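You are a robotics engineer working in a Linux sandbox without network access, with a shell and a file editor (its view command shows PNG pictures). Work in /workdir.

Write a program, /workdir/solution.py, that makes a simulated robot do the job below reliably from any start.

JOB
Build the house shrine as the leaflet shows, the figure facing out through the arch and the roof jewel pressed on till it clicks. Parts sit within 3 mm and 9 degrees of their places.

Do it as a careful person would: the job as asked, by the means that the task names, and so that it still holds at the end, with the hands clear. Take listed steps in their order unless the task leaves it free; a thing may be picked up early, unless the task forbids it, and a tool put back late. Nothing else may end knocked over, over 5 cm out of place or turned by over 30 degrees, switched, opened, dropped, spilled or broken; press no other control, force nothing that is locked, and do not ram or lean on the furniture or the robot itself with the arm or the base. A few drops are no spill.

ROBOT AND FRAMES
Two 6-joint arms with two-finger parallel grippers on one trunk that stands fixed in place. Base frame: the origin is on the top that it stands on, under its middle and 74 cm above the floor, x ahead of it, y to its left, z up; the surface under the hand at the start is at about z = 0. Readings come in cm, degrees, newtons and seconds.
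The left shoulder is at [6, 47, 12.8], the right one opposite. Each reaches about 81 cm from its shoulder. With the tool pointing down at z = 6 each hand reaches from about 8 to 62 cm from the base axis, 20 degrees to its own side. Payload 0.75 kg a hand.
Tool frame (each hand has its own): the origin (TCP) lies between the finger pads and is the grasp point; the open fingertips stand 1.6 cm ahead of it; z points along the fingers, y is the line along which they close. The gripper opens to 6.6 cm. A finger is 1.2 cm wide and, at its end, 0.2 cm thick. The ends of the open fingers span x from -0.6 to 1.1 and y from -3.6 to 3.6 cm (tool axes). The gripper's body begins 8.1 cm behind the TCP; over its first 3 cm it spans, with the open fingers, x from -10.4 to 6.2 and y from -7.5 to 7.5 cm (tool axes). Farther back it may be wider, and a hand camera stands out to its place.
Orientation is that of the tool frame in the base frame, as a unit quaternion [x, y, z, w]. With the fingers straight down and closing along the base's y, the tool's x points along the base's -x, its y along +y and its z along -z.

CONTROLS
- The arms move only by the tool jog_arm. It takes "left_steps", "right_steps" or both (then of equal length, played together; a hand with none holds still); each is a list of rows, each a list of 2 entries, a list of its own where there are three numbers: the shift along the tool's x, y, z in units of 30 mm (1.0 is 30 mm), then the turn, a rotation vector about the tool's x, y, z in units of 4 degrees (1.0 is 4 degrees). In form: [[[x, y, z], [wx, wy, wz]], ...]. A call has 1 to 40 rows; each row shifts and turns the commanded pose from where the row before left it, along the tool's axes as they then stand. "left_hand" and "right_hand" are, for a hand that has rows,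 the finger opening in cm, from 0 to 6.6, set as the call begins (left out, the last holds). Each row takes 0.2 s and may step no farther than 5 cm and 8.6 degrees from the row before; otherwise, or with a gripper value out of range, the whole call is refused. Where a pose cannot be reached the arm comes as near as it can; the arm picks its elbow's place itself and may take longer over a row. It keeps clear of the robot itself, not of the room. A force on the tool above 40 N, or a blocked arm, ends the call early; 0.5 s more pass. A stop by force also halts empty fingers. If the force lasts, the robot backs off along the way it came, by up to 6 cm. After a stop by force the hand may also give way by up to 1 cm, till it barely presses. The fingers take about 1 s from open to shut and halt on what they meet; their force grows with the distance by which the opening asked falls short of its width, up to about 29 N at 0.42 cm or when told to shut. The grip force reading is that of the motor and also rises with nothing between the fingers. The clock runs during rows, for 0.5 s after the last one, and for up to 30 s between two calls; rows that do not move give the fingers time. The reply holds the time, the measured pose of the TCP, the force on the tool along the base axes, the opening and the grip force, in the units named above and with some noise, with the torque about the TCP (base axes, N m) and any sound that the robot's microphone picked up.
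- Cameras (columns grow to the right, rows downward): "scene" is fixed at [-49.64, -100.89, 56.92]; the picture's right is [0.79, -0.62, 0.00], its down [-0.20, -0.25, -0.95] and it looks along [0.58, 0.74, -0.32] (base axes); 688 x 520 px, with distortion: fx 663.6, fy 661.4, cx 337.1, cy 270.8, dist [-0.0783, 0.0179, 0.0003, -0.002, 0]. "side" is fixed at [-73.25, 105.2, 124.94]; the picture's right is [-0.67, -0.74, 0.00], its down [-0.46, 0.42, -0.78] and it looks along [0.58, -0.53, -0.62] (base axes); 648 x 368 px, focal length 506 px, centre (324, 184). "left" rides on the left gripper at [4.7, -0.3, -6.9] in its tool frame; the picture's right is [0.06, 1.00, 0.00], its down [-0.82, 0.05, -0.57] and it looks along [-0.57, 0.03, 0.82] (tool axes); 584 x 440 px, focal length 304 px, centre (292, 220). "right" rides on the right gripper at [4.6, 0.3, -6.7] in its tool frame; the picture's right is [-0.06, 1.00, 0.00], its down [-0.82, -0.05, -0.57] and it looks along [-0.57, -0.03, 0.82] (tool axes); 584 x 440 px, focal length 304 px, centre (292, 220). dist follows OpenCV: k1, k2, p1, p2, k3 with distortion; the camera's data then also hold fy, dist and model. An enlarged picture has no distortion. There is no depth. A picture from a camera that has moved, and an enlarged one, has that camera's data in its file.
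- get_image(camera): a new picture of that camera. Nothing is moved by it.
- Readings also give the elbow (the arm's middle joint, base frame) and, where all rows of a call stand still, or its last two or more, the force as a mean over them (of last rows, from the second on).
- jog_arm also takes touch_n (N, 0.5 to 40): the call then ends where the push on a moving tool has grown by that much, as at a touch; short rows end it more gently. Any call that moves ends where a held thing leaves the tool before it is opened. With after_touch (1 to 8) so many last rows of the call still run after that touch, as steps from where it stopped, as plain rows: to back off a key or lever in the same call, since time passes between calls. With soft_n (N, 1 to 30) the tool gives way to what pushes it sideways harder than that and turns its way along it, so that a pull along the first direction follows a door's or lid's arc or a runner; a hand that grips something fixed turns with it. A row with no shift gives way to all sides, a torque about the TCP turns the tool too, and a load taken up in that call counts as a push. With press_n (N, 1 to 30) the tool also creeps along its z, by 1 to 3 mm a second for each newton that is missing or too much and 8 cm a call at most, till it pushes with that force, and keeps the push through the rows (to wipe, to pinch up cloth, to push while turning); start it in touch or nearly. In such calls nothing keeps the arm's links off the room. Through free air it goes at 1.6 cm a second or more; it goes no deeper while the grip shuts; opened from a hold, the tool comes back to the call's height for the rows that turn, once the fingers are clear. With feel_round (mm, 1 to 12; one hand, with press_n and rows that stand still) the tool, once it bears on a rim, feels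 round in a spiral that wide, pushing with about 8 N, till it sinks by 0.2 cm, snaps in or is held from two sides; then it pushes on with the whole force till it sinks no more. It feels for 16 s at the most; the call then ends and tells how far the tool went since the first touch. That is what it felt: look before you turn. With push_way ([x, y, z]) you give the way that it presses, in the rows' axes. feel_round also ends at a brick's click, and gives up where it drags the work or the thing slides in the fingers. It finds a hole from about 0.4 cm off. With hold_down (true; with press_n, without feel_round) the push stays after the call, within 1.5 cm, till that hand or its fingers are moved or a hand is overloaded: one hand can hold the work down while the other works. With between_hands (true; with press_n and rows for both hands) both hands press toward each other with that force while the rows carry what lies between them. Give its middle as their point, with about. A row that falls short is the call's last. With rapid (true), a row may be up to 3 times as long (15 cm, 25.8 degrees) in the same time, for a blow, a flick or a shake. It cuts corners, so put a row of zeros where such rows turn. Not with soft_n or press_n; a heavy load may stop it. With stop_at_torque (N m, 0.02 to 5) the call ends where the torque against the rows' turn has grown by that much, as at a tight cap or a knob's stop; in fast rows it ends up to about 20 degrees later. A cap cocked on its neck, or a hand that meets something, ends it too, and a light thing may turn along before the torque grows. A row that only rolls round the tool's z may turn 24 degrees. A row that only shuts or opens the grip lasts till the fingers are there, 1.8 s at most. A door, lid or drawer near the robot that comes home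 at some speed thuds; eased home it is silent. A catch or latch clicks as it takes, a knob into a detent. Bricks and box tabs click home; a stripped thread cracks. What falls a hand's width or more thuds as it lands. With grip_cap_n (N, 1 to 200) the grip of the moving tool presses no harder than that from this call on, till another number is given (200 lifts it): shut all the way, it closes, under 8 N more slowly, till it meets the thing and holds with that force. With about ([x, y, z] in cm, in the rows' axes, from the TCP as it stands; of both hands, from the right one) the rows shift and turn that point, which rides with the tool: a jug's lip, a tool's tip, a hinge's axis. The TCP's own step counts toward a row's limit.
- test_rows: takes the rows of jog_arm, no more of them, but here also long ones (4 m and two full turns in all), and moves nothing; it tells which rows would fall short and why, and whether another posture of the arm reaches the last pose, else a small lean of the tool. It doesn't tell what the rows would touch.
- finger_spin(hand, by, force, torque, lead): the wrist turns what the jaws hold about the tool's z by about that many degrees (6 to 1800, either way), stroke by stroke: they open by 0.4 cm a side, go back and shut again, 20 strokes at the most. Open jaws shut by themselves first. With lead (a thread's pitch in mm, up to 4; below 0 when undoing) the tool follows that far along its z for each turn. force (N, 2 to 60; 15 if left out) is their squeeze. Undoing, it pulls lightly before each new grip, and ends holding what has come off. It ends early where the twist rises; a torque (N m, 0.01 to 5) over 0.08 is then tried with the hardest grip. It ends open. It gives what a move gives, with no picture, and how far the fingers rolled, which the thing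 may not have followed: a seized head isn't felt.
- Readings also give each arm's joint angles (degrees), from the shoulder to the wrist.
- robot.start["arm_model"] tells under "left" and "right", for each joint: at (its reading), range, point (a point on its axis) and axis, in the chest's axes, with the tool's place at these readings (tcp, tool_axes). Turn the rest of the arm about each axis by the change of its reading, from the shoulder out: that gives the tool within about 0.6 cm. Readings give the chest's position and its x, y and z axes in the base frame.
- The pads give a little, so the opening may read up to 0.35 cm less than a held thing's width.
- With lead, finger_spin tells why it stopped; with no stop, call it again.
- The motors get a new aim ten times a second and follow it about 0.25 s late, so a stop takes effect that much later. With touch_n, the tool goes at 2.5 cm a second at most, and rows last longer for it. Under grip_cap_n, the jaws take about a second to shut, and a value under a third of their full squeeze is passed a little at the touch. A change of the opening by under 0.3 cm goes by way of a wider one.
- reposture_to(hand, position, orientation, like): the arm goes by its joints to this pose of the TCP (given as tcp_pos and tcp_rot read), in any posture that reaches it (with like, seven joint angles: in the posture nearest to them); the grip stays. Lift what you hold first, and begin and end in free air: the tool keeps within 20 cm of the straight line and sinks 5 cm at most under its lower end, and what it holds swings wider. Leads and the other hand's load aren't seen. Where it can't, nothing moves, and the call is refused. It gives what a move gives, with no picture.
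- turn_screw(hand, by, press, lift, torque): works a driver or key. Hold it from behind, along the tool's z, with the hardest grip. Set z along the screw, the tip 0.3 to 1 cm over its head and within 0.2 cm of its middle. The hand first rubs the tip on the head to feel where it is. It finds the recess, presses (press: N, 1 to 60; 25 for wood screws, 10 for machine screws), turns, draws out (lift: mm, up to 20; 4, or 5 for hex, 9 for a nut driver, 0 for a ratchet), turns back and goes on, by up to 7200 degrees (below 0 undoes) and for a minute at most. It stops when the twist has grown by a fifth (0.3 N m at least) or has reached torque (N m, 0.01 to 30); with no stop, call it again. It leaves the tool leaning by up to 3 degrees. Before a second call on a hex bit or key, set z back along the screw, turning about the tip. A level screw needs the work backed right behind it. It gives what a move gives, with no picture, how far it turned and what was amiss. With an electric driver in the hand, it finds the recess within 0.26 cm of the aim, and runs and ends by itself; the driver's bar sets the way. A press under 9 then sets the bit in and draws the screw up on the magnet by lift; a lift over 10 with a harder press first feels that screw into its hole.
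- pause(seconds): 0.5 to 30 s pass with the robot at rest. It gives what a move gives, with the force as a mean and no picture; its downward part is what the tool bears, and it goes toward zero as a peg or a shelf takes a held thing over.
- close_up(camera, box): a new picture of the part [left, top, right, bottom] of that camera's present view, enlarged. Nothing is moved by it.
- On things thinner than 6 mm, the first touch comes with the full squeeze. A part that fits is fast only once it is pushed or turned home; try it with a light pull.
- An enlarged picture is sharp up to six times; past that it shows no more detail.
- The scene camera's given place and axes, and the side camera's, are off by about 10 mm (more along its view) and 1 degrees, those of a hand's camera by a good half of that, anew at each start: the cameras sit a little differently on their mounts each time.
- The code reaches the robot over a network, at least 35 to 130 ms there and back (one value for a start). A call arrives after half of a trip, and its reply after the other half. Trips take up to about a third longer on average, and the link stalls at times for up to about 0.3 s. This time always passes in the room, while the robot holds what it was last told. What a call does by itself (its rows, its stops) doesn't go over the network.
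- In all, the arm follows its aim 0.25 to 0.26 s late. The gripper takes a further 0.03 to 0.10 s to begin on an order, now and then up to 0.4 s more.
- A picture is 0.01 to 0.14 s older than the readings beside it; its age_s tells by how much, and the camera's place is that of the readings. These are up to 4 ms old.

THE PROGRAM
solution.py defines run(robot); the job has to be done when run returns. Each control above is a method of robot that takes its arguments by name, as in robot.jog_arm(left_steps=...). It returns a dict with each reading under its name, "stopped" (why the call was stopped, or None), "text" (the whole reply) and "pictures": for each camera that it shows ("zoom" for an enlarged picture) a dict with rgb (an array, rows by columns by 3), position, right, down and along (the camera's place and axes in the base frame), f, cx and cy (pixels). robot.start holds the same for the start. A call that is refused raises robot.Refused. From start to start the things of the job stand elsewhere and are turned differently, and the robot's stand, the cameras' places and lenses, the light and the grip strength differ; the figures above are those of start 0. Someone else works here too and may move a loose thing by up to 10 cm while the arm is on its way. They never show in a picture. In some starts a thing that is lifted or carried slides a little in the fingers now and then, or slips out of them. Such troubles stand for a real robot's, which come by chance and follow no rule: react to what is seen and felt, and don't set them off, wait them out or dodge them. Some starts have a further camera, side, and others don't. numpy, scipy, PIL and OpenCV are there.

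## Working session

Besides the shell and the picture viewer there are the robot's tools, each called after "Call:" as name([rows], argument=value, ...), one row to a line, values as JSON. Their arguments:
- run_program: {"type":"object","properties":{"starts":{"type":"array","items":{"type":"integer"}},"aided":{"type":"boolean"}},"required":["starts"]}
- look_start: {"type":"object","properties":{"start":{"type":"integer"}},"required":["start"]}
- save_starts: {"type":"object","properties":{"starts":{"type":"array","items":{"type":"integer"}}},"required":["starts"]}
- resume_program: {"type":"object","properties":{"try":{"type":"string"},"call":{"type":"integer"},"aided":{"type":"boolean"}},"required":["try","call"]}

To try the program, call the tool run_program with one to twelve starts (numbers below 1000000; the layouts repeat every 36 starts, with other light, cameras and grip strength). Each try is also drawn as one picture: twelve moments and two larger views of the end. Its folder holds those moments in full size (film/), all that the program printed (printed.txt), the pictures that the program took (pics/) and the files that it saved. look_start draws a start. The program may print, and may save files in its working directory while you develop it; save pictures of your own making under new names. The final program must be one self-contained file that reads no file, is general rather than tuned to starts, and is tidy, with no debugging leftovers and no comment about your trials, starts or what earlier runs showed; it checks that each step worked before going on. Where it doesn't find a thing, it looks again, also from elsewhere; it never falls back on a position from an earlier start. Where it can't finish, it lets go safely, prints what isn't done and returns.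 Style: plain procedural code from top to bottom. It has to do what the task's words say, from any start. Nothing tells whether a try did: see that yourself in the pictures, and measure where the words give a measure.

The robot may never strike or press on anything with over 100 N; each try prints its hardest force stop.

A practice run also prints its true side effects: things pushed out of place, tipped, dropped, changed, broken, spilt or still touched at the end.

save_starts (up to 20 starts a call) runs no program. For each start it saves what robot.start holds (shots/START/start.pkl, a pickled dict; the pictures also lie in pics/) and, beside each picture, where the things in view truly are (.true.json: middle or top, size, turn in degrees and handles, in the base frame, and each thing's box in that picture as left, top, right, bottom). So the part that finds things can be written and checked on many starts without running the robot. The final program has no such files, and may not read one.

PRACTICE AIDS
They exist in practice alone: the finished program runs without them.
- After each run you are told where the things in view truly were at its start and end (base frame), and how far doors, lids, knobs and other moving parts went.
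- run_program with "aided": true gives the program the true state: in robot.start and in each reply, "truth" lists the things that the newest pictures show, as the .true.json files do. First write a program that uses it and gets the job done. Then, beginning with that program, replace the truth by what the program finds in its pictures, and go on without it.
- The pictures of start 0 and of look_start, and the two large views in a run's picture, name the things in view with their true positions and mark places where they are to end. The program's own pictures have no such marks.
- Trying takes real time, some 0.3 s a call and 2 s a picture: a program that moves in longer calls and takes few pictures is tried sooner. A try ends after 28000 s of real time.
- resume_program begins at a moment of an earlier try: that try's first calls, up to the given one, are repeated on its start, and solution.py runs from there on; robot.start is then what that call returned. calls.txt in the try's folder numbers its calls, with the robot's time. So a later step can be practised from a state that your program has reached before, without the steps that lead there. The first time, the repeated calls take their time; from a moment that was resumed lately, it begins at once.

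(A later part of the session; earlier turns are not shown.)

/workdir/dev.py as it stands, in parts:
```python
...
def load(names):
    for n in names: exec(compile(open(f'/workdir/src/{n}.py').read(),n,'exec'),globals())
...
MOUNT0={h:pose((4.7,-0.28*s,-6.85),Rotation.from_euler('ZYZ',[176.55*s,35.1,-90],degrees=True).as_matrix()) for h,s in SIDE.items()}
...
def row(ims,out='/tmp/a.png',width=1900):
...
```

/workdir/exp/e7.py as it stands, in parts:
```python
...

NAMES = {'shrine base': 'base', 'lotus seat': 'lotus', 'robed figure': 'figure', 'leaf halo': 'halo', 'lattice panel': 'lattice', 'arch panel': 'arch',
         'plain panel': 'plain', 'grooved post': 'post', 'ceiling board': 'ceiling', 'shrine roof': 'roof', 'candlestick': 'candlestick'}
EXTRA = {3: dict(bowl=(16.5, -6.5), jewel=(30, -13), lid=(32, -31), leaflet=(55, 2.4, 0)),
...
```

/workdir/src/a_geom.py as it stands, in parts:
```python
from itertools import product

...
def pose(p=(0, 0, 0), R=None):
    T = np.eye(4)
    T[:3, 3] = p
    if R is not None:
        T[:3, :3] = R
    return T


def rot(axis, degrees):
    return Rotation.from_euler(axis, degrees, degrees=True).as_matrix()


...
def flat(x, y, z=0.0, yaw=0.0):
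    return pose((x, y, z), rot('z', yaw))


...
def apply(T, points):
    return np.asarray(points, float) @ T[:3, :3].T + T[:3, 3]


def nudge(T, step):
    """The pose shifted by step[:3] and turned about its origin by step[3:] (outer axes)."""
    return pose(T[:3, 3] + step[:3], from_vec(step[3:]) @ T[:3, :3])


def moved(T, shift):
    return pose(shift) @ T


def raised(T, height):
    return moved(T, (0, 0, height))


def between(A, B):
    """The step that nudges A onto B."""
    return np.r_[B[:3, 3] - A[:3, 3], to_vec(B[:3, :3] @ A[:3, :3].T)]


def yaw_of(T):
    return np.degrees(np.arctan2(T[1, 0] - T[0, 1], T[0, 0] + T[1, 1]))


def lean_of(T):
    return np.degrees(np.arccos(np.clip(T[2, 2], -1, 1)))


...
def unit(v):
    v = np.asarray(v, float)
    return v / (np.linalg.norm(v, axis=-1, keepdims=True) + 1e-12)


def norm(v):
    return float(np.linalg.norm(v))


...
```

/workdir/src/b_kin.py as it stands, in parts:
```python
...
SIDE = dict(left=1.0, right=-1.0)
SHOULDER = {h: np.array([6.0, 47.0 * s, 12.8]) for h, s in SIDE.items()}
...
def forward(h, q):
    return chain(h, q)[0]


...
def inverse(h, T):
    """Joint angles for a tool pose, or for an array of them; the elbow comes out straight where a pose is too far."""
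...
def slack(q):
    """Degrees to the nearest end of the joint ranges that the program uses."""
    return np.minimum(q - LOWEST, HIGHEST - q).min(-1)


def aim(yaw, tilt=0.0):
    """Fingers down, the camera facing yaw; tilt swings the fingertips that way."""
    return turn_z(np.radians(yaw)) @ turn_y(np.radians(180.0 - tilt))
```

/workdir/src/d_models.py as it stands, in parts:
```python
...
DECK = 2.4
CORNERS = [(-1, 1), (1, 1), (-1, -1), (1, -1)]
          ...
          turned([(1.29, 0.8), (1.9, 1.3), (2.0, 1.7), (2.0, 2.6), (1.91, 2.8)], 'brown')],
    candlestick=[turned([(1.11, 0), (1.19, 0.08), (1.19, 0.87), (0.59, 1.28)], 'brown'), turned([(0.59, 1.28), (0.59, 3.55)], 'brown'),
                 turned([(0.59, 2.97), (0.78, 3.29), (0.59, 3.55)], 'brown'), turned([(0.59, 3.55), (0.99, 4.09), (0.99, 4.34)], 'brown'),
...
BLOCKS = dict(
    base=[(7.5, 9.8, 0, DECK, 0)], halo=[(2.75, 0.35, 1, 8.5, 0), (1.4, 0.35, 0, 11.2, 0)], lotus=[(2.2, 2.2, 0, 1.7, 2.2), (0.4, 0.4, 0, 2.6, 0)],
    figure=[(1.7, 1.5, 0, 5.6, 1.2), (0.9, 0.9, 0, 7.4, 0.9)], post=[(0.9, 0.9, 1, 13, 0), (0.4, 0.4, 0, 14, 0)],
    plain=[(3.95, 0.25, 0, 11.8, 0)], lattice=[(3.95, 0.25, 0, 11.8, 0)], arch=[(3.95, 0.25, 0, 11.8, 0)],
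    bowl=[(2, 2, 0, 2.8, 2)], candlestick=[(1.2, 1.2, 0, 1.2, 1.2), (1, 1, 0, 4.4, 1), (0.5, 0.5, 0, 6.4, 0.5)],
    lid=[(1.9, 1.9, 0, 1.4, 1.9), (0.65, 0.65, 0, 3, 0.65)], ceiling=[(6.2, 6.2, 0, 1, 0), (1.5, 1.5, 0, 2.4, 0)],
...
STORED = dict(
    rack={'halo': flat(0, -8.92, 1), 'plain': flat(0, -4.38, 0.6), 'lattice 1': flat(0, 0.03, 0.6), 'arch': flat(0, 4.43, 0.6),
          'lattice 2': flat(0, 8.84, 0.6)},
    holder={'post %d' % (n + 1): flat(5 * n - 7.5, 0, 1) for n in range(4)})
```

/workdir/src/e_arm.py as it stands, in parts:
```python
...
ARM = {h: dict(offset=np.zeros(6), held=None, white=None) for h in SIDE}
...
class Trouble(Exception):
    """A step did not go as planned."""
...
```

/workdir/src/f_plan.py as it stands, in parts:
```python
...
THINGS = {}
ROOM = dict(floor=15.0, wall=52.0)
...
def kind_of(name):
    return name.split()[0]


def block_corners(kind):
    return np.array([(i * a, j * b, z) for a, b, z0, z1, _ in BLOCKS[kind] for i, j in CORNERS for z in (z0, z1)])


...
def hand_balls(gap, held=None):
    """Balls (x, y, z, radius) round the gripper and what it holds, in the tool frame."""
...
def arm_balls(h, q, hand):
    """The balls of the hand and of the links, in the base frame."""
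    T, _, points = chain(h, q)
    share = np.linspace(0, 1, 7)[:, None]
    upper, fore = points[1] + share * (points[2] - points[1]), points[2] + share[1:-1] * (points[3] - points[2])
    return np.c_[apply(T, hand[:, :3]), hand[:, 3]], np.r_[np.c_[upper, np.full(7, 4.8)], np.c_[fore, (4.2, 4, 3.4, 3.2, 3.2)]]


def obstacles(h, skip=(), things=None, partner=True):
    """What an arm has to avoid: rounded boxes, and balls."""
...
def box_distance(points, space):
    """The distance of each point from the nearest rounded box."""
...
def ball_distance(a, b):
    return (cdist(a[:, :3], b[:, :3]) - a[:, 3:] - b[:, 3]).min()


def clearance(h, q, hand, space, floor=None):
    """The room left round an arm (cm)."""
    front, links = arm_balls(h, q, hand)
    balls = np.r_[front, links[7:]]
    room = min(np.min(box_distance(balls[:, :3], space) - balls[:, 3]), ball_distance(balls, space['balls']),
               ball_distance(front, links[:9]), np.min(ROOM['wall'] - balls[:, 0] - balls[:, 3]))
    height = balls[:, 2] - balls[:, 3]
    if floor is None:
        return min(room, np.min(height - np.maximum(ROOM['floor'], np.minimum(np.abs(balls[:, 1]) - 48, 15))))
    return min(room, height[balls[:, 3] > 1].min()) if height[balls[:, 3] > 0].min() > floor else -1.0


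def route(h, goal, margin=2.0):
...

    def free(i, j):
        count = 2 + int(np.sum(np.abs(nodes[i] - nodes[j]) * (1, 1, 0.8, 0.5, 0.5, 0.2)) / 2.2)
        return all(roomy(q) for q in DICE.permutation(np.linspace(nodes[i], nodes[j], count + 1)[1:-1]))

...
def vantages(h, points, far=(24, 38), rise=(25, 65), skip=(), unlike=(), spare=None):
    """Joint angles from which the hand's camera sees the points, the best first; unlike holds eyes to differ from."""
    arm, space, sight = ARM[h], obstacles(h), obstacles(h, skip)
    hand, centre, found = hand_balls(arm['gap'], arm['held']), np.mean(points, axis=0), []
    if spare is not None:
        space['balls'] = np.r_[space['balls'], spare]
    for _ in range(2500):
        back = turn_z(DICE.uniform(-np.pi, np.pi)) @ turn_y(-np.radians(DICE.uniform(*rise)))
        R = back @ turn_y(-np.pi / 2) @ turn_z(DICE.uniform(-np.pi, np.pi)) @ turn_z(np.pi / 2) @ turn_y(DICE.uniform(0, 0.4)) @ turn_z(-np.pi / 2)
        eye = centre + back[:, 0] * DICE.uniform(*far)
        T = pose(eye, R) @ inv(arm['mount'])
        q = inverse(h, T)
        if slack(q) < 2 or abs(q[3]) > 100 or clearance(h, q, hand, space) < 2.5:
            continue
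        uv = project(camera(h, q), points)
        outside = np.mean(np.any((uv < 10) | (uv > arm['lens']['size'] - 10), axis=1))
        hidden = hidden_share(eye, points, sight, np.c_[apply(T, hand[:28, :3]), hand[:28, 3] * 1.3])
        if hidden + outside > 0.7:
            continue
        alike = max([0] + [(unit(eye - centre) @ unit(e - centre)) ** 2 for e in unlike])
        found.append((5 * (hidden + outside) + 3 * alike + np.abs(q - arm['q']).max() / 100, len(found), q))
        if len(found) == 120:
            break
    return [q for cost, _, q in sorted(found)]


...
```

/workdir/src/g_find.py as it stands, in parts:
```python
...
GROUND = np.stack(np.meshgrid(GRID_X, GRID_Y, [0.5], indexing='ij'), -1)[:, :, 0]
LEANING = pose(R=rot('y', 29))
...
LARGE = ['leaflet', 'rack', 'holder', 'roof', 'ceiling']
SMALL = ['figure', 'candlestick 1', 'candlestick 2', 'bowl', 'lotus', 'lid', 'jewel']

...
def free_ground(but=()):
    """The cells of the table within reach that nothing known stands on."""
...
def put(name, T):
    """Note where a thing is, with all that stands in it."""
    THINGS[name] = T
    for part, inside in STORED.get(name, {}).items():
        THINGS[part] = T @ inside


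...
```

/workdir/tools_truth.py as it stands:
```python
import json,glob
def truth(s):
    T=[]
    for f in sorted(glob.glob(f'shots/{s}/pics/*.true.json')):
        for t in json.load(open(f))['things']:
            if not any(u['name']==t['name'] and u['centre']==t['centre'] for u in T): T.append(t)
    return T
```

```bash
cd /workdir; cat > src/i_grip.py <<'E'


# ---------------------------------------------------------------- choosing grips and places

RECESS = 0.7
# Where each part belongs on the base, in the leaflet's order.
SEATS = {
    'halo': flat(0, 5.7, DECK - 1), 'lotus': flat(0, 2.7, DECK), 'figure': flat(0, 2.7, DECK + 1.7),
    **{'post %d' % (n + 1): flat(4.5 * i, 3 + 4.5 * j, DECK - 1) for n, (i, j) in enumerate(CORNERS)},
    'plain': flat(0, 7.5, DECK), 'lattice 1': flat(-4.5, 3, DECK, 90), 'lattice 2': flat(4.5, 3, DECK, 90), 'arch': flat(0, -1.5, DECK),
    'bowl': flat(0, -6.9, DECK - RECESS), 'candlestick 1': flat(-5, -6.9, DECK - RECESS), 'candlestick 2': flat(5, -6.9, DECK - RECESS),
    'lid': flat(0, -6.9, DECK - RECESS + 2.18), 'ceiling': flat(0, 3, DECK + 12), 'roof': flat(0, 3, DECK + 13), 'jewel': flat(0, 3, DECK + 18.12)}
ROUND, QUARTERS, HALVES = range(0, 360, 15), range(0, 360, 90), (0, 180)
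TILTS = np.array([0, 12, 24, 36, -18])
Grip = namedtuple('Grip', 'tip width opening yaws turns depth')
# Height of the fingertips on the part, its width there, the opening beforehand, the directions of the grip,
# the turns of the part that make no difference, and how deep the part goes into its seat.
GRIPS = dict(
    base=Grip(2.45, 0.94, 2.8, QUARTERS, [0], 0.0), halo=Grip(8.2, 0.5, 2.2, [0], HALVES, 1.0),
    lotus=Grip(0.5, 4.35, 6.2, range(0, 90, 15), QUARTERS, 0.9), figure=Grip(3.7, 2.9, 5.2, ROUND, [0], 0.9),
    post=Grip(11.0, 1.8, 3.6, [0], QUARTERS, 1.0), plain=Grip(9.6, 0.5, 2.2, [0], HALVES, 12.0),
    lattice=Grip(8.6, 0.5, 2.2, [0], HALVES, 12.0), arch=Grip(10.4, 0.5, 2.2, [0], HALVES, 12.0),
    bowl=Grip(1.5, 4.0, 6.0, [0], ROUND, RECESS), candlestick=Grip(4.7, 0.98, 3.0, [0], ROUND, RECESS),
    lid=Grip(1.75, 1.24, 3.2, [0], ROUND, 0.62), ceiling=Grip(1.15, 3.0, 5.0, [0], QUARTERS, 1.0),
    roof=Grip(3.9, 3.36, 5.4, [0], QUARTERS, 1.4), jewel=Grip(0.7, 2.25, 4.2, [0], ROUND, 0.9))
PINCH = np.array([0.27, 0.0, 1.6])


def holds(kind):
    """The tool's poses in the frame of a part: one row for each grip, one column for each equivalent turn."""
    grip, rows = GRIPS[kind], []
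    for yaw, tilt in product(grip.yaws, TILTS):
        R = aim(yaw, tilt)
        T = pose((0, 0, grip.tip + 0.5 * abs(R[2, 0])) - R @ (PINCH - (0, 0, 0.4)) + (0, 0, 0.4 * abs(R[2, 2])), R)
        rows.append([flat(0, 0, 0, turn) @ T for turn in grip.turns])
    return np.array(rows)


HOLDS = {kind: holds(kind) for kind in GRIPS}


def strain(h, tools, rise):
    """How awkward tool poses and the way up from them are for an arm; infinite where it cannot take them."""
    low, high = inverse(h, tools), inverse(h, raised(tools, rise))
    cost = ((np.maximum(62 - high[..., 2], 0) / 24) ** 2 + (np.maximum(35 - low[..., 4], 0) / 15) ** 2 + (low[..., 3] / 90) ** 2
            + (np.maximum(np.abs(low[..., 5]) - 150, 0) / 20) ** 2 + np.maximum(np.abs(low - high).max(-1) / rise - 4, 0) / 3)
    return np.where((np.minimum(slack(low), slack(high)) > 1) & (np.abs(low[..., 3]) < 110), cost, np.inf)


def crowding(tools, rise, gap, space):
    """How little room the hand has at tool poses and on the way up from them; infinite where it has none."""
    balls, room = hand_balls(gap), np.inf
    for height in np.linspace(0, rise, 2 + int(rise / 3)):
        points = np.moveaxis(raised(tools, height)[..., :3, :] @ np.c_[balls[:, :3], np.ones(len(balls))].T, -1, -2)
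        free = box_distance(points.reshape(-1, 3), space).reshape(points.shape[:-1])
        free = np.minimum(free, np.where(balls[:, 3] > 1, points[..., 2] - 0.5, 9)) - balls[:, 3]
        room = np.minimum(room, np.min(free - 0.6 * (balls[:, 3] > 1), axis=-1))
    return np.where(room > 0.15, 0.5 / np.clip(room, 0.15, 2.0), np.inf)


def seat_rise(name):
    return GRIPS[kind_of(name)].depth + 3.0


def room_costs(name, T, rise, things):
    """The cost of each grip and turn for the tilt that it needs and for the room that it has among the things."""
    kind = kind_of(name)
    near = {n: P for n, P in things.items() if n != name and (n == 'leaflet' or norm(P[:2, 3] - T[:2, 3]) < 32)}
    tilts = np.tile(TILTS, len(GRIPS[kind].yaws))[:, None]
    return crowding(T @ HOLDS[kind], rise, GRIPS[kind].opening, obstacles('left', things=near, partner=False)) + (tilts / 70) ** 2


def costs(name, T, rise, things):
    """The cost of having a part in hand at a pose, for each arm, grip and turn."""
    return np.array([strain(h, T @ HOLDS[kind_of(name)], rise) for h in SIDE]) + room_costs(name, T, rise, things)


def fits_arm(h, name, tool, rise):
    """Whether the whole arm has room at a tool pose and above it."""
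    hand, space = hand_balls(GRIPS[kind_of(name)].opening), obstacles(h, [name], partner=False)
    return all(clearance(h, inverse(h, raised(tool, z)), hand, space)[0] > 0.15 for z in (0, rise))


def choose_grip(name, target, rise, hands=tuple(SIDE)):
    """The arm and the hold that suit both picking a part up and putting it at the target, or None."""
    kind = kind_of(name)
    pick, place = costs(name, THINGS[name], 3.5, THINGS), costs(name, target, rise, THINGS)
    total = pick + place.min(2, keepdims=True)
    for index in np.argsort(total, axis=None)[:40]:
        arm, grip, turn = np.unravel_index(index, total.shape)
        h, hold, last = list(SIDE)[arm], HOLDS[kind][grip, turn], HOLDS[kind][grip, place[arm, grip].argmin()]
        if np.isfinite(total.flat[index]) and h in hands and fits_arm(h, name, THINGS[name] @ hold, 3.5) and fits_arm(h, name, target @ last, rise):
            return h, hold, total.flat[index]
    return None


def footprint(name):
    a, b = BLOCKS[kind_of(name)][0][:2]
    return np.array(list(product(np.linspace(-a, a, 2 + int(a)), np.linspace(-b, b, 2 + int(b)), [0.5])))


def gaps(points, names):
    """How far an array of points stays from the named things, and from the trunk."""
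    space = obstacles('left', things={n: THINGS[n] for n in names}, partner=False)
    flat_ = points.reshape(-1, 3)
    return np.minimum(box_distance(flat_, space), np.hypot(flat_[:, 0], flat_[:, 1]) - 7).reshape(points.shape[:-1])


def resting_place(name, target, rise, avoid):
    """A free place on the table that a part can be put at, and taken on from to its target; avoid holds points to keep off."""
    kind, here = kind_of(name), THINGS[name]
    spots = GROUND[::6, ::6][free_ground([name])[::6, ::6]] * (1, 1, 0)
    room = np.minimum(gaps(spots[:, None] + footprint(name), set(THINGS) - {name}).min(1), cdist(spots[:, :2], avoid[:, :2]).min(1) - 2)
    keep = (room > 2.5) & (spots[:, 0] > 8) & (np.abs(spots[:, 1]) < 40)
    turns = range(0, 360 // len(GRIPS[kind].turns), 45)
    places = np.array([flat(x, y, 0, yaw) for x, y, _ in spots[keep] for yaw in turns])
    there = np.array([strain(h, places[:, None, None] @ HOLDS[kind], 3.5) for h in SIDE]).min(3)
    total = 8 / np.minimum(np.repeat(room[keep], len(turns)), 8) + np.linalg.norm(places[:, :2, 3] - here[:2, 3], axis=1) / 50
    for T, height, things in ((here, 3.5, THINGS), (target, rise, {})):
        total = total + (there + costs(name, T, height, things).min(2)[:, None]).min((0, 2))
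    for T in places[np.argsort(total)[:12]]:
        if choose_grip(name, T, 3.5):
            return T
    raise Trouble('no place to put the %s down' % name)


def way(A, B):
    """Poses on the straight way from one to another."""
    step = between(A, B)
    return np.array([nudge(A, step * share) for share in np.linspace(0, 1, 2 + int(norm(step[:3]) / 2 + norm(step[3:]) * 6))])


def covered(poses, name):
    return (poses[..., :3, :] @ np.c_[footprint(name), np.ones(len(footprint(name)))].T).swapaxes(-1, -2)


def building_site():
    """The place for the base from which the arms reach all seats, and the small parts that stand in the way to it."""
    here = THINGS['base']
    sites = np.array([here] + [flat(x, y, 0, yaw_of(here) + turn) for x in range(16, 42, 2) for y in range(-13, 11, 2) for turn in (-24, -12, 0, 12, 24)])
    fixed = set(THINGS) - set(SMALL) - {'base'}
    room = gaps(covered(sites, 'base'), fixed).min(1)
    sites, room = (a[(room > 1.2) | (np.arange(len(room)) == 0)] for a in (sites, room))
    total = 6 / np.clip(room, 1, 6) + [norm(between(here, T) * (1, 1, 1, 12, 12, 12)) / 12 + 1.5 * (n > 0) for n, T in enumerate(sites)]
    built, loose = dict(base=np.eye(4)), dict(THINGS)
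    for name, seat in SEATS.items():
        pick = costs(name, THINGS[name], 3.5, loose).min(2)
        if name in SMALL:
            pick = np.minimum(pick, pick.min() + 2.5)
        place = np.array([strain(h, (sites @ seat)[:, None, None] @ HOLDS[kind_of(name)], seat_rise(name)) for h in SIDE])
        place = place + room_costs(name, seat, seat_rise(name), built)
        total = total + np.minimum((place.min(3) + pick[:, None]).min((0, 2)) - pick.min(), 30)
        built[name] = seat
        del loose[name]
    options = []
    for n in np.argsort(total)[:120]:
        swept = covered(way(here, sites[n]), 'base')
        if n == 0 or gaps(swept, fixed).min() > min(1.0, room[0] - 0.3):
            blockers = [name for name in SMALL if n and gaps(swept, [name]).min() < 1.2]
            options.append((total[n] + 2.5 * len(blockers), n, blockers))
    for cost, n, blockers in sorted(options):
        if n == 0 or choose_grip('base', sites[n], 2.5):
            return sites[n], blockers, cost
    return here, [], np.inf
E
python - <<'E'
p='/workdir/src/a_geom.py';s=open(p).read()
s=s.replace("from itertools import product","from collections import namedtuple\nfrom itertools import product")
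open(p,'w').write(s)
p='/workdir/src/f_plan.py';s=open(p).read()
a=s.index('def clearance');b=s.index('    def free(i, j)')
s=s[:a]+'''def clearance(h, q, hand, space):
    """The room left round an arm, and its height over what may stand on the table unseen (cm)."""
    front, links = arm_balls(h, q, hand)
    balls = np.r_[front, links[7:]]
    height = balls[:, 2] - balls[:, 3]
    room = min(np.min(box_distance(balls[:, :3], space) - balls[:, 3]), ball_distance(balls, space['balls']),
               ball_distance(front, links[:9]), np.min(ROOM['wall'] - balls[:, 0] - balls[:, 3]), height[balls[:, 3] > 1].min())
    return np.array([room, np.min(height - np.maximum(ROOM['floor'], np.minimum(np.abs(balls[:, 1]) - 48, 15)))])


def route(h, goal, margin=2.0):
    """Legs of joint angles that take an arm to the goal with room to spare, or None."""
    arm, space = ARM[h], obstacles(h)
    hand, nodes = hand_balls(arm['gap'], arm['held']), [arm['q'], goal]
    ends = [clearance(h, q, hand, space) - 0.2 for q in nodes]

    def roomy(q):
        need = np.min([room + np.abs(q - end).max() * np.array([0.08, 0.2]) for room, end in zip(ends, nodes)], axis=0)
        return np.all(clearance(h, q, hand, space) > np.minimum(need, margin))

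'''+s[b:]
s=s.replace("clearance(h, q, hand, space) < 2.5:","clearance(h, q, hand, space).min() < 2.5:")
open(p,'w').write(s)
E
cat > layouts.py <<'E'
from dev import *
from tools_truth import truth
NAMES = {'shrine base': 'base', 'lotus seat': 'lotus', 'robed figure': 'figure', 'leaf halo': 'halo', 'lattice panel': 'lattice', 'arch panel': 'arch',
         'plain panel': 'plain', 'grooved post': 'post', 'ceiling board': 'ceiling', 'shrine roof': 'roof', 'candlestick': 'candlestick'}
EXTRA = {3: dict(bowl=(16.5, -6.5), jewel=(30, -13), lid=(32, -31), leaflet=(55, 2.4, 0)),
         13: dict(bowl=(10, -26), jewel=(44.5, -16), lid=(24, -40), leaflet=(55, 6.4, 1)),
         15: dict(bowl=(19.7, -26), jewel=(44, 6.5), lid=(46.5, -16), leaflet=(48.3, 10.3, -1)),
         35: dict(bowl=(51.5, -28.5), jewel=(12.5, -14), lid=(24, -28), leaflet=(55.3, 2.8, -2))}
STORED0={k:dict(v) for k,v in STORED.items()}
def layout(s):
    "sets THINGS to layout s (true where known, else made up)"
    THINGS.clear();STORED.clear();STORED.update({k:dict(v) for k,v in STORED0.items()})
    logs=sorted(glob.glob(f'/workdir/layouts/{s}.pkl'))
    if logs:
        THINGS.update(pickle.load(open(logs[-1],'rb')))
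    else:
        P = lambda t: flat(t['centre'][0], t['centre'][1], 0, t['yaw'])
        by={}
        for t in truth(s): by.setdefault(NAMES[t['name']],[]).append(P(t))
        for k in ('base','lotus','figure','ceiling','roof'): THINGS[k]=by[k][0]
        for i,T in enumerate(by['candlestick']): THINGS[f'candlestick {i+1}']=T
        d=by['arch'][0][:3,3]-by['halo'][0][:3,3];R=flat(0,0,0,np.degrees(np.arctan2(d[1],d[0]))-90)
        put('rack',moved(R,by['halo'][0][:3,3]+unit(d)*8.92))
        p=np.array([T[:3,3] for T in by['post']]);d=p[0]-p[-1]
        put('holder',flat(*p.mean(0),np.degrees(np.arctan2(d[1],d[0]))))
        ex=dict(EXTRA.get(s,{}));rng=np.random.default_rng(s)
        mx=max(apply(T,block_corners(kind_of(n)))[:,0].max() for n,T in THINGS.items() if abs(T[1,3]-4)<21)
        p=ex.pop('leaflet',(max(52,mx+2),4,0));THINGS['leaflet']=flat(p[0],p[1],0,p[2])@LEANING
        ROOM.update(floor=2.0, wall=THINGS['leaflet'][0, 3] + 17)
        for k in ('bowl','lid','jewel'):
            while k not in ex:
                p=np.array([rng.uniform(8,52),rng.uniform(-44,12),.5])
                if gaps(p[None],list(THINGS))[0]>5.5 and 20<norm(p-SHOULDER['right'])<60: ex[k]=p[:2]
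            THINGS[k]=flat(*ex[k])
    ROOM.update(floor=2.0, wall=THINGS['leaflet'][0, 3] + 17)
    for h in SIDE:
        q=inverse(h, pose((22, 33 * SIDE[h], 28), aim(-35 * SIDE[h])))
        ARM[h].update(q=q,tool=forward(h,q),gap=6.6,held=None,command=q.copy(),mount=MOUNT0[h],lens=dict(f=304.,c=np.array([292.,220.]),size=np.array([584,440])))
def plan_picture(extra=()):
    im=np.full((620,420,3),255,np.uint8);px=lambda p:np.int32(np.c_[(p[:,0]+5)*5,(62-p[:,1])*5])
    for n,T in list(THINGS.items())+list(extra):
        cv2.polylines(im,[cv2.convexHull(px(apply(T,block_corners(kind_of(n)))))],True,(0,0,255) if n=='base 2' else (0,0,0))
        if n in SMALL: cv2.putText(im,n[:3],tuple(px(T[None,:3,3])[0].tolist()),0,.4,(255,0,0))
    return im
E
mkdir -p layouts; python - <<'E'
import pickle
for s in (1,2,4,6): pickle.dump(pickle.load(open(f'/workdir/runs/018_start{s}/log.pkl','rb'))['THINGS'],open(f'/workdir/layouts/{s}.pkl','wb'))
E
cat > t.py <<'E'
from layouts import *
import time,sys
ims=[]
for s in eval(sys.argv[1]):
    layout(s);t=time.process_time()
    site,bl,c=building_site();t=time.process_time()-t
    ims.append(plan_picture([('base 2',site)]));cv2.putText(ims[-1],str(s),(5,20),0,.7,(0,0,0),2)
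    print(s,THINGS['base'][:2,3],round(yaw_of(THINGS['base'])),'->',site[:2,3],round(yaw_of(site)),bl,round(c,1),'%.1fs'%t)
    swept=covered(way(THINGS['base'],site),'base').reshape(-1,3)
    for n in bl:
        THINGS[n]=resting_place(n,site@SEATS[n],seat_rise(n),swept)
    THINGS['base']=site;out=[]
    for n,S in SEATS.items():
        r=choose_grip(n,site@S,seat_rise(n));m=''
        if r is None or r[2]>5:
            try:
                old=THINGS[n];THINGS[n]=resting_place(n,site@S,seat_rise(n),site[None,:3,3]);m='*'
                r=choose_grip(n,site@S,seat_rise(n))
            except Trouble: m='!'
        out.append(m+n[:3]+(' NONE' if r is None else ' %s%d %.1f'%(r[0][0],round(lean_of(r[1]@pose(R=rot('x',180)))),r[2])))
        THINGS[n]=site@S
    print('    ',', '.join(out))
row(ims,width=1700)
E
python t.py "range(8)"
```

```text
0 [17.3  3.4] -88 -> [22. -1.] -64 ['figure', 'candlestick 1', 'candlestick 2', 'bowl', 'lotus', 'lid', 'jewel'] 61.6 3.2s
     hal r12 0.7, lot l12 1.4, fig r0 0.6, pos l0 0.5, pos l12 0.7, pos l0 0.5, pos l12 0.8, *pla NONE, lat r24 2.4, lat r12 0.9, arc r18 0.7, bow r18 1.0, can l12 0.6, can r12 0.7, lid r12 0.8, cei l12 0.6, roo l12 0.7, jew r18 1.0
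1 [21.42  1.18] -65 -> [20. -5.] -41 [] 43.5 4.8s
     hal r0 0.6, lot r12 1.3, fig r18 2.3, pos l0 0.5, pos l12 0.7, pos l12 0.6, pos l24 1.0, *pla NONE, lat r12 1.0, lat r12 0.8, arc r12 0.6, bow r18 1.0, can r12 0.6, can r12 0.6, lid r12 0.7, cei l12 0.7, roo l18 0.7, jew r12 0.9
2 [35.8   2.64] -85 -> [28. -3.] -73 ['bowl'] 47.6 4.9s
     hal r12 0.7, lot r24 1.6, fig r0 0.5, pos l12 0.6, pos l24 1.2, pos l0 0.6, pos l24 0.9, *pla NONE, lat r24 2.8, lat r12 1.0, arc r18 0.8, bow r18 1.0, can r24 0.8, can r12 0.6, lid r18 0.9, cei l24 0.8, roo l24 0.9, jew l24 1.3
3 [35.2  2.1] -90 -> [24. -3.] -66 ['bowl'] 45.8 3.9s
     hal r0 0.7, lot r12 1.3, fig r12 0.7, pos l0 0.5, pos l24 0.8, pos l0 0.5, pos l24 0.8, *pla NONE, lat r24 1.9, lat r12 0.8, arc r18 0.7, bow r18 1.0, can r12 0.6, can r24 0.8, lid r12 0.8, cei l12 0.7, roo l24 0.8, jew r36 2.0
4 [36.21 11.25] -89 -> [30. -1.] -77 ['figure', 'lid'] 52.8 5.0s
     hal r18 0.9, lot l12 1.3, fig r12 0.6, pos l12 0.6, pos l24 1.2, pos l0 0.5, pos l24 0.8, *pla NONE, lat r36 4.4, lat r18 1.5, arc r24 1.0, bow r18 1.1, can r12 0.6, can r12 0.6, lid r12 0.8, cei l24 0.8, roo l24 0.9, jew l24 1.4
5 [40.2 -1.3] 90 -> [24. -5.] 102 [] 42.5 5.7s
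     hal r0 0.6, lot r12 1.3, fig r0 0.6, pos l24 0.8, pos l12 0.6, pos l24 0.9, pos l12 0.6, *pla NONE, lat r0 0.6, lat r12 1.1, arc r18 0.7, bow r18 1.0, can r12 0.6, can l12 0.6, lid r12 0.8, cei l24 0.8, roo l24 0.9, jew r36 2.2
6 [34.81 -1.42] -97 -> [20. -3.] -85 ['lotus'] 46.9 5.3s
     hal r0 0.6, lot l12 1.3, fig r0 0.5, pos l0 0.5, pos l24 0.9, pos l0 0.5, pos l24 0.8, *pla NONE, lat r24 2.5, lat r0 0.6, arc r12 0.6, bow r12 1.2, can r12 0.6, can r12 0.7, lid r12 0.8, cei l12 0.6, roo l24 0.8, jew r12 0.9
7 [34.2 -1.3] -95 -> [24. -5.] -71 [] 43.8 4.3s
     hal r0 0.6, lot r12 1.4, fig r12 1.3, pos l12 0.6, pos l24 1.1, pos l12 0.6, pos l24 0.9, *pla NONE, lat r24 1.6, lat r0 0.7, arc r12 0.6, bow r18 1.0, can r12 0.6, can r12 0.6, lid r12 0.8, cei l24 0.8, roo l24 0.8, jew r12 0.9
```

```bash
cd /workdir; python - <<'E'
p='/workdir/src/i_grip.py';s=open(p).read()
s=s.replace("plain=Grip(9.6, 0.5, 2.2,","plain=Grip(10.0, 0.5, 1.9,")
s=s.replace('''    """How far an array of points stays from the named things, and from the trunk."""
    space = obstacles('left', things={n: THINGS[n] for n in names}, partner=False)
    flat_ = points.reshape(-1, 3)
    return np.minimum(box_distance(flat_, space), np.hypot(flat_[:, 0], flat_[:, 1]) - 7).reshape(points.shape[:-1])
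''','''    """How far each of an array of points stays from the named things."""
    space = obstacles('left', things={n: THINGS[n] for n in names}, partner=False)
    return box_distance(points.reshape(-1, 3), space).reshape(points.shape[:-1])
''')
s=s.replace("    room = gaps(covered(sites, 'base'), fixed).min(1)\n","    points = covered(sites, 'base')\n    room = np.minimum(gaps(points, fixed), np.linalg.norm(points, axis=2) - 6).min(1)\n")
s=s.replace("spots[:, 0] > 8","spots[:, 0] > 12")
open(p,'w').write(s)
E
python t.py "range(0,18)" > /tmp/o1.txt & sed 's#row(ims,#row(ims,"/tmp/b.png",#' t.py > t2.py; python t2.py "range(18,36)" > /tmp/o2.txt; wait; cat /tmp/o1.txt /tmp/o2.txt | awk 'NR%2==1{print;next}{n=split($0,a,", ");s="";for(i=1;i<=n;i++){k=split(a[i],b," "); if(a[i]~/NONE|\*|!/||b[k]>1.9) s=s" | "a[i]}; print s}' | paste - - 
```

```text
0 [17.3  3.4] -88 -> [18. -5.] -100 [] 16.9 3.9s	 | pla r12 2.4 | *bow NONE
1 [21.42  1.18] -65 -> [20. -7.] -53 [] 16.4 4.6s	 | fig r18 2.2 | pla r24 2.9
2 [35.8   2.64] -85 -> [28. -3.] -73 ['bowl'] 21.0 5.0s	 | pla r36 3.7 | lat r24 2.8
3 [35.2  2.1] -90 -> [22. -5.] -66 ['bowl'] 18.4 4.6s	 | pla r24 3.0 | !jew NONE
4 [36.21 11.25] -89 -> [30. -1.] -77 ['figure', 'lid'] 27.1 5.2s	 | pla r36 4.5 | lat r36 4.4
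5 [40.2 -1.3] 90 -> [24. -5.] 102 [] 14.5 5.4s	 | pla r0 2.4 | jew r36 2.2
6 [34.81 -1.42] -97 -> [20. -3.] -85 ['lotus'] 18.7 5.7s	 | pla r18 2.6 | lat r24 2.5
7 [34.2 -1.3] -95 -> [22. -5.] -71 [] 16.3 5.3s	 | pla r24 2.8 | !bow NONE
8 [39.6  1.1] -91 -> [20. -1.] -91 ['lotus'] 21.1 5.9s	 | pla r24 2.6 | lat r36 4.7 | !jew NONE
9 [40.4 -0.7] -78 -> [24. -3.] -78 ['figure', 'jewel'] 21.8 5.4s	 | pla r24 3.0 | lat r24 2.5
10 [41.6  1.3] 84 -> [20. -3.] 108 ['lotus', 'lid'] 22.2 5.1s	 | pla r0 2.4 | jew l36 3.6
11 [35.5  3. ] -89 -> [22. -3.] -77 ['candlestick 1'] 18.5 5.7s	 | pla r24 2.8 | lat r24 2.2
12 [34.1  1.8] -93 -> [26. -5.] -69 [] 16.4 5.6s	 | pla r36 3.3
13 [39.7 -1.1] -98 -> [22. -5.] -74 ['lotus'] 19.4 5.4s	 | pla r24 2.7
14 [40.7  0.3] -88 -> [26. -3.] -64 ['candlestick 1', 'candlestick 2'] 22.3 5.5s	 | pla r36 3.9 | lat r24 2.0
15 [22.4  5.5] 103 -> [20.  1.] 103 [] 17.3 4.2s	 | pla r12 2.5 | lat r24 3.5
16 [28.5 -6.6] -174 -> [26. -5.] -162 [] 16.1 4.1s	 | pla r0 2.3 | !jew NONE
17 [31.3  0.3] -4 -> [22. -7.] 20 [] 14.6 5.2s	 | pla r24 2.8
18 [32.2  2. ] 83 -> [24. -1.] 107 ['candlestick 2'] 18.1 5.4s	 | pla r12 2.4 | lat r24 2.0 | !jew NONE
19 [34.9  8.9] -77 -> [20.  1.] -65 ['figure', 'bowl'] 24.1 3.9s	 | pla r36 3.7 | lat r36 3.5
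20 [14.2  1.9] 178 -> [20. -3.] -158 [] 15.8 4.9s	 | pla r0 2.3
21 [34.  -1.8] -94 -> [22. -5.] -82 ['lid'] 18.0 5.0s	 | pla r18 2.6
22 [39.1 -4.9] 60 -> [26. -9.] 84 [] 16.2 5.2s	 | pla r0 2.3
23 [28.1 -0.3] 99 -> [22. -3.] 111 [] 16.3 4.5s	 | fig r36 2.4 | pla r0 2.4 | !jew NONE
24 [37.8  1.3] 91 -> [24. -3.] 103 ['candlestick 2'] 17.7 5.2s	 | pla r12 2.4
25 [34.1 -2.1] 111 -> [28. -5.] 99 [] 15.4 5.4s	 | pla r12 2.4
26 [40.6  4.7] 96 -> [26. -5.] 108 ['lotus', 'jewel'] 20.7 6.1s	 | pla r0 2.3 | *bow l18 1.1
27 [38.4 -1. ] -86 -> [22. -7.] -62 ['figure', 'candlestick 1'] 20.7 5.5s	 | pla r24 2.8
28 [38.1  0.9] -12 -> [32. -5.] 12 ['lotus'] 21.2 6.1s	 | pla r36 3.9 | lat r24 2.7
29 [17.9  4.3] 8 -> [20. -1.] 32 [] 16.5 3.9s	 | pla r36 3.6 | lat r24 2.3
30 [32.7  1.8] -91 -> [22. -5.] -67 ['candlestick 1'] 18.1 5.5s	 | pla r24 2.9
31 [37.9  2.4] -90 -> [22. -5.] -78 ['lotus'] 18.4 5.2s	 | pla r18 2.7
32 [29.6  6.8] -91 -> [20. -1.] -91 [] 18.2 5.6s	 | pla r24 2.6 | lat r36 4.7
33 [30.5  1.1] -78 -> [24. -3.] -78 [] 16.1 5.1s	 | pla r24 3.1 | lat r24 2.5
34 [35.2  0.3] -93 -> [22. -5.] -81 ['lid'] 18.4 5.1s	 | pla r18 2.6
35 [39.6  0.2] -78 -> [22. -5.] -66 ['candlestick 1'] 18.8 5.5s	 | pla r24 3.0
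```

```bash
cd /workdir; python t.py "[0,3,7,8,16,18,23,4]" > /tmp/o1.txt
```

```text
(no output)
```

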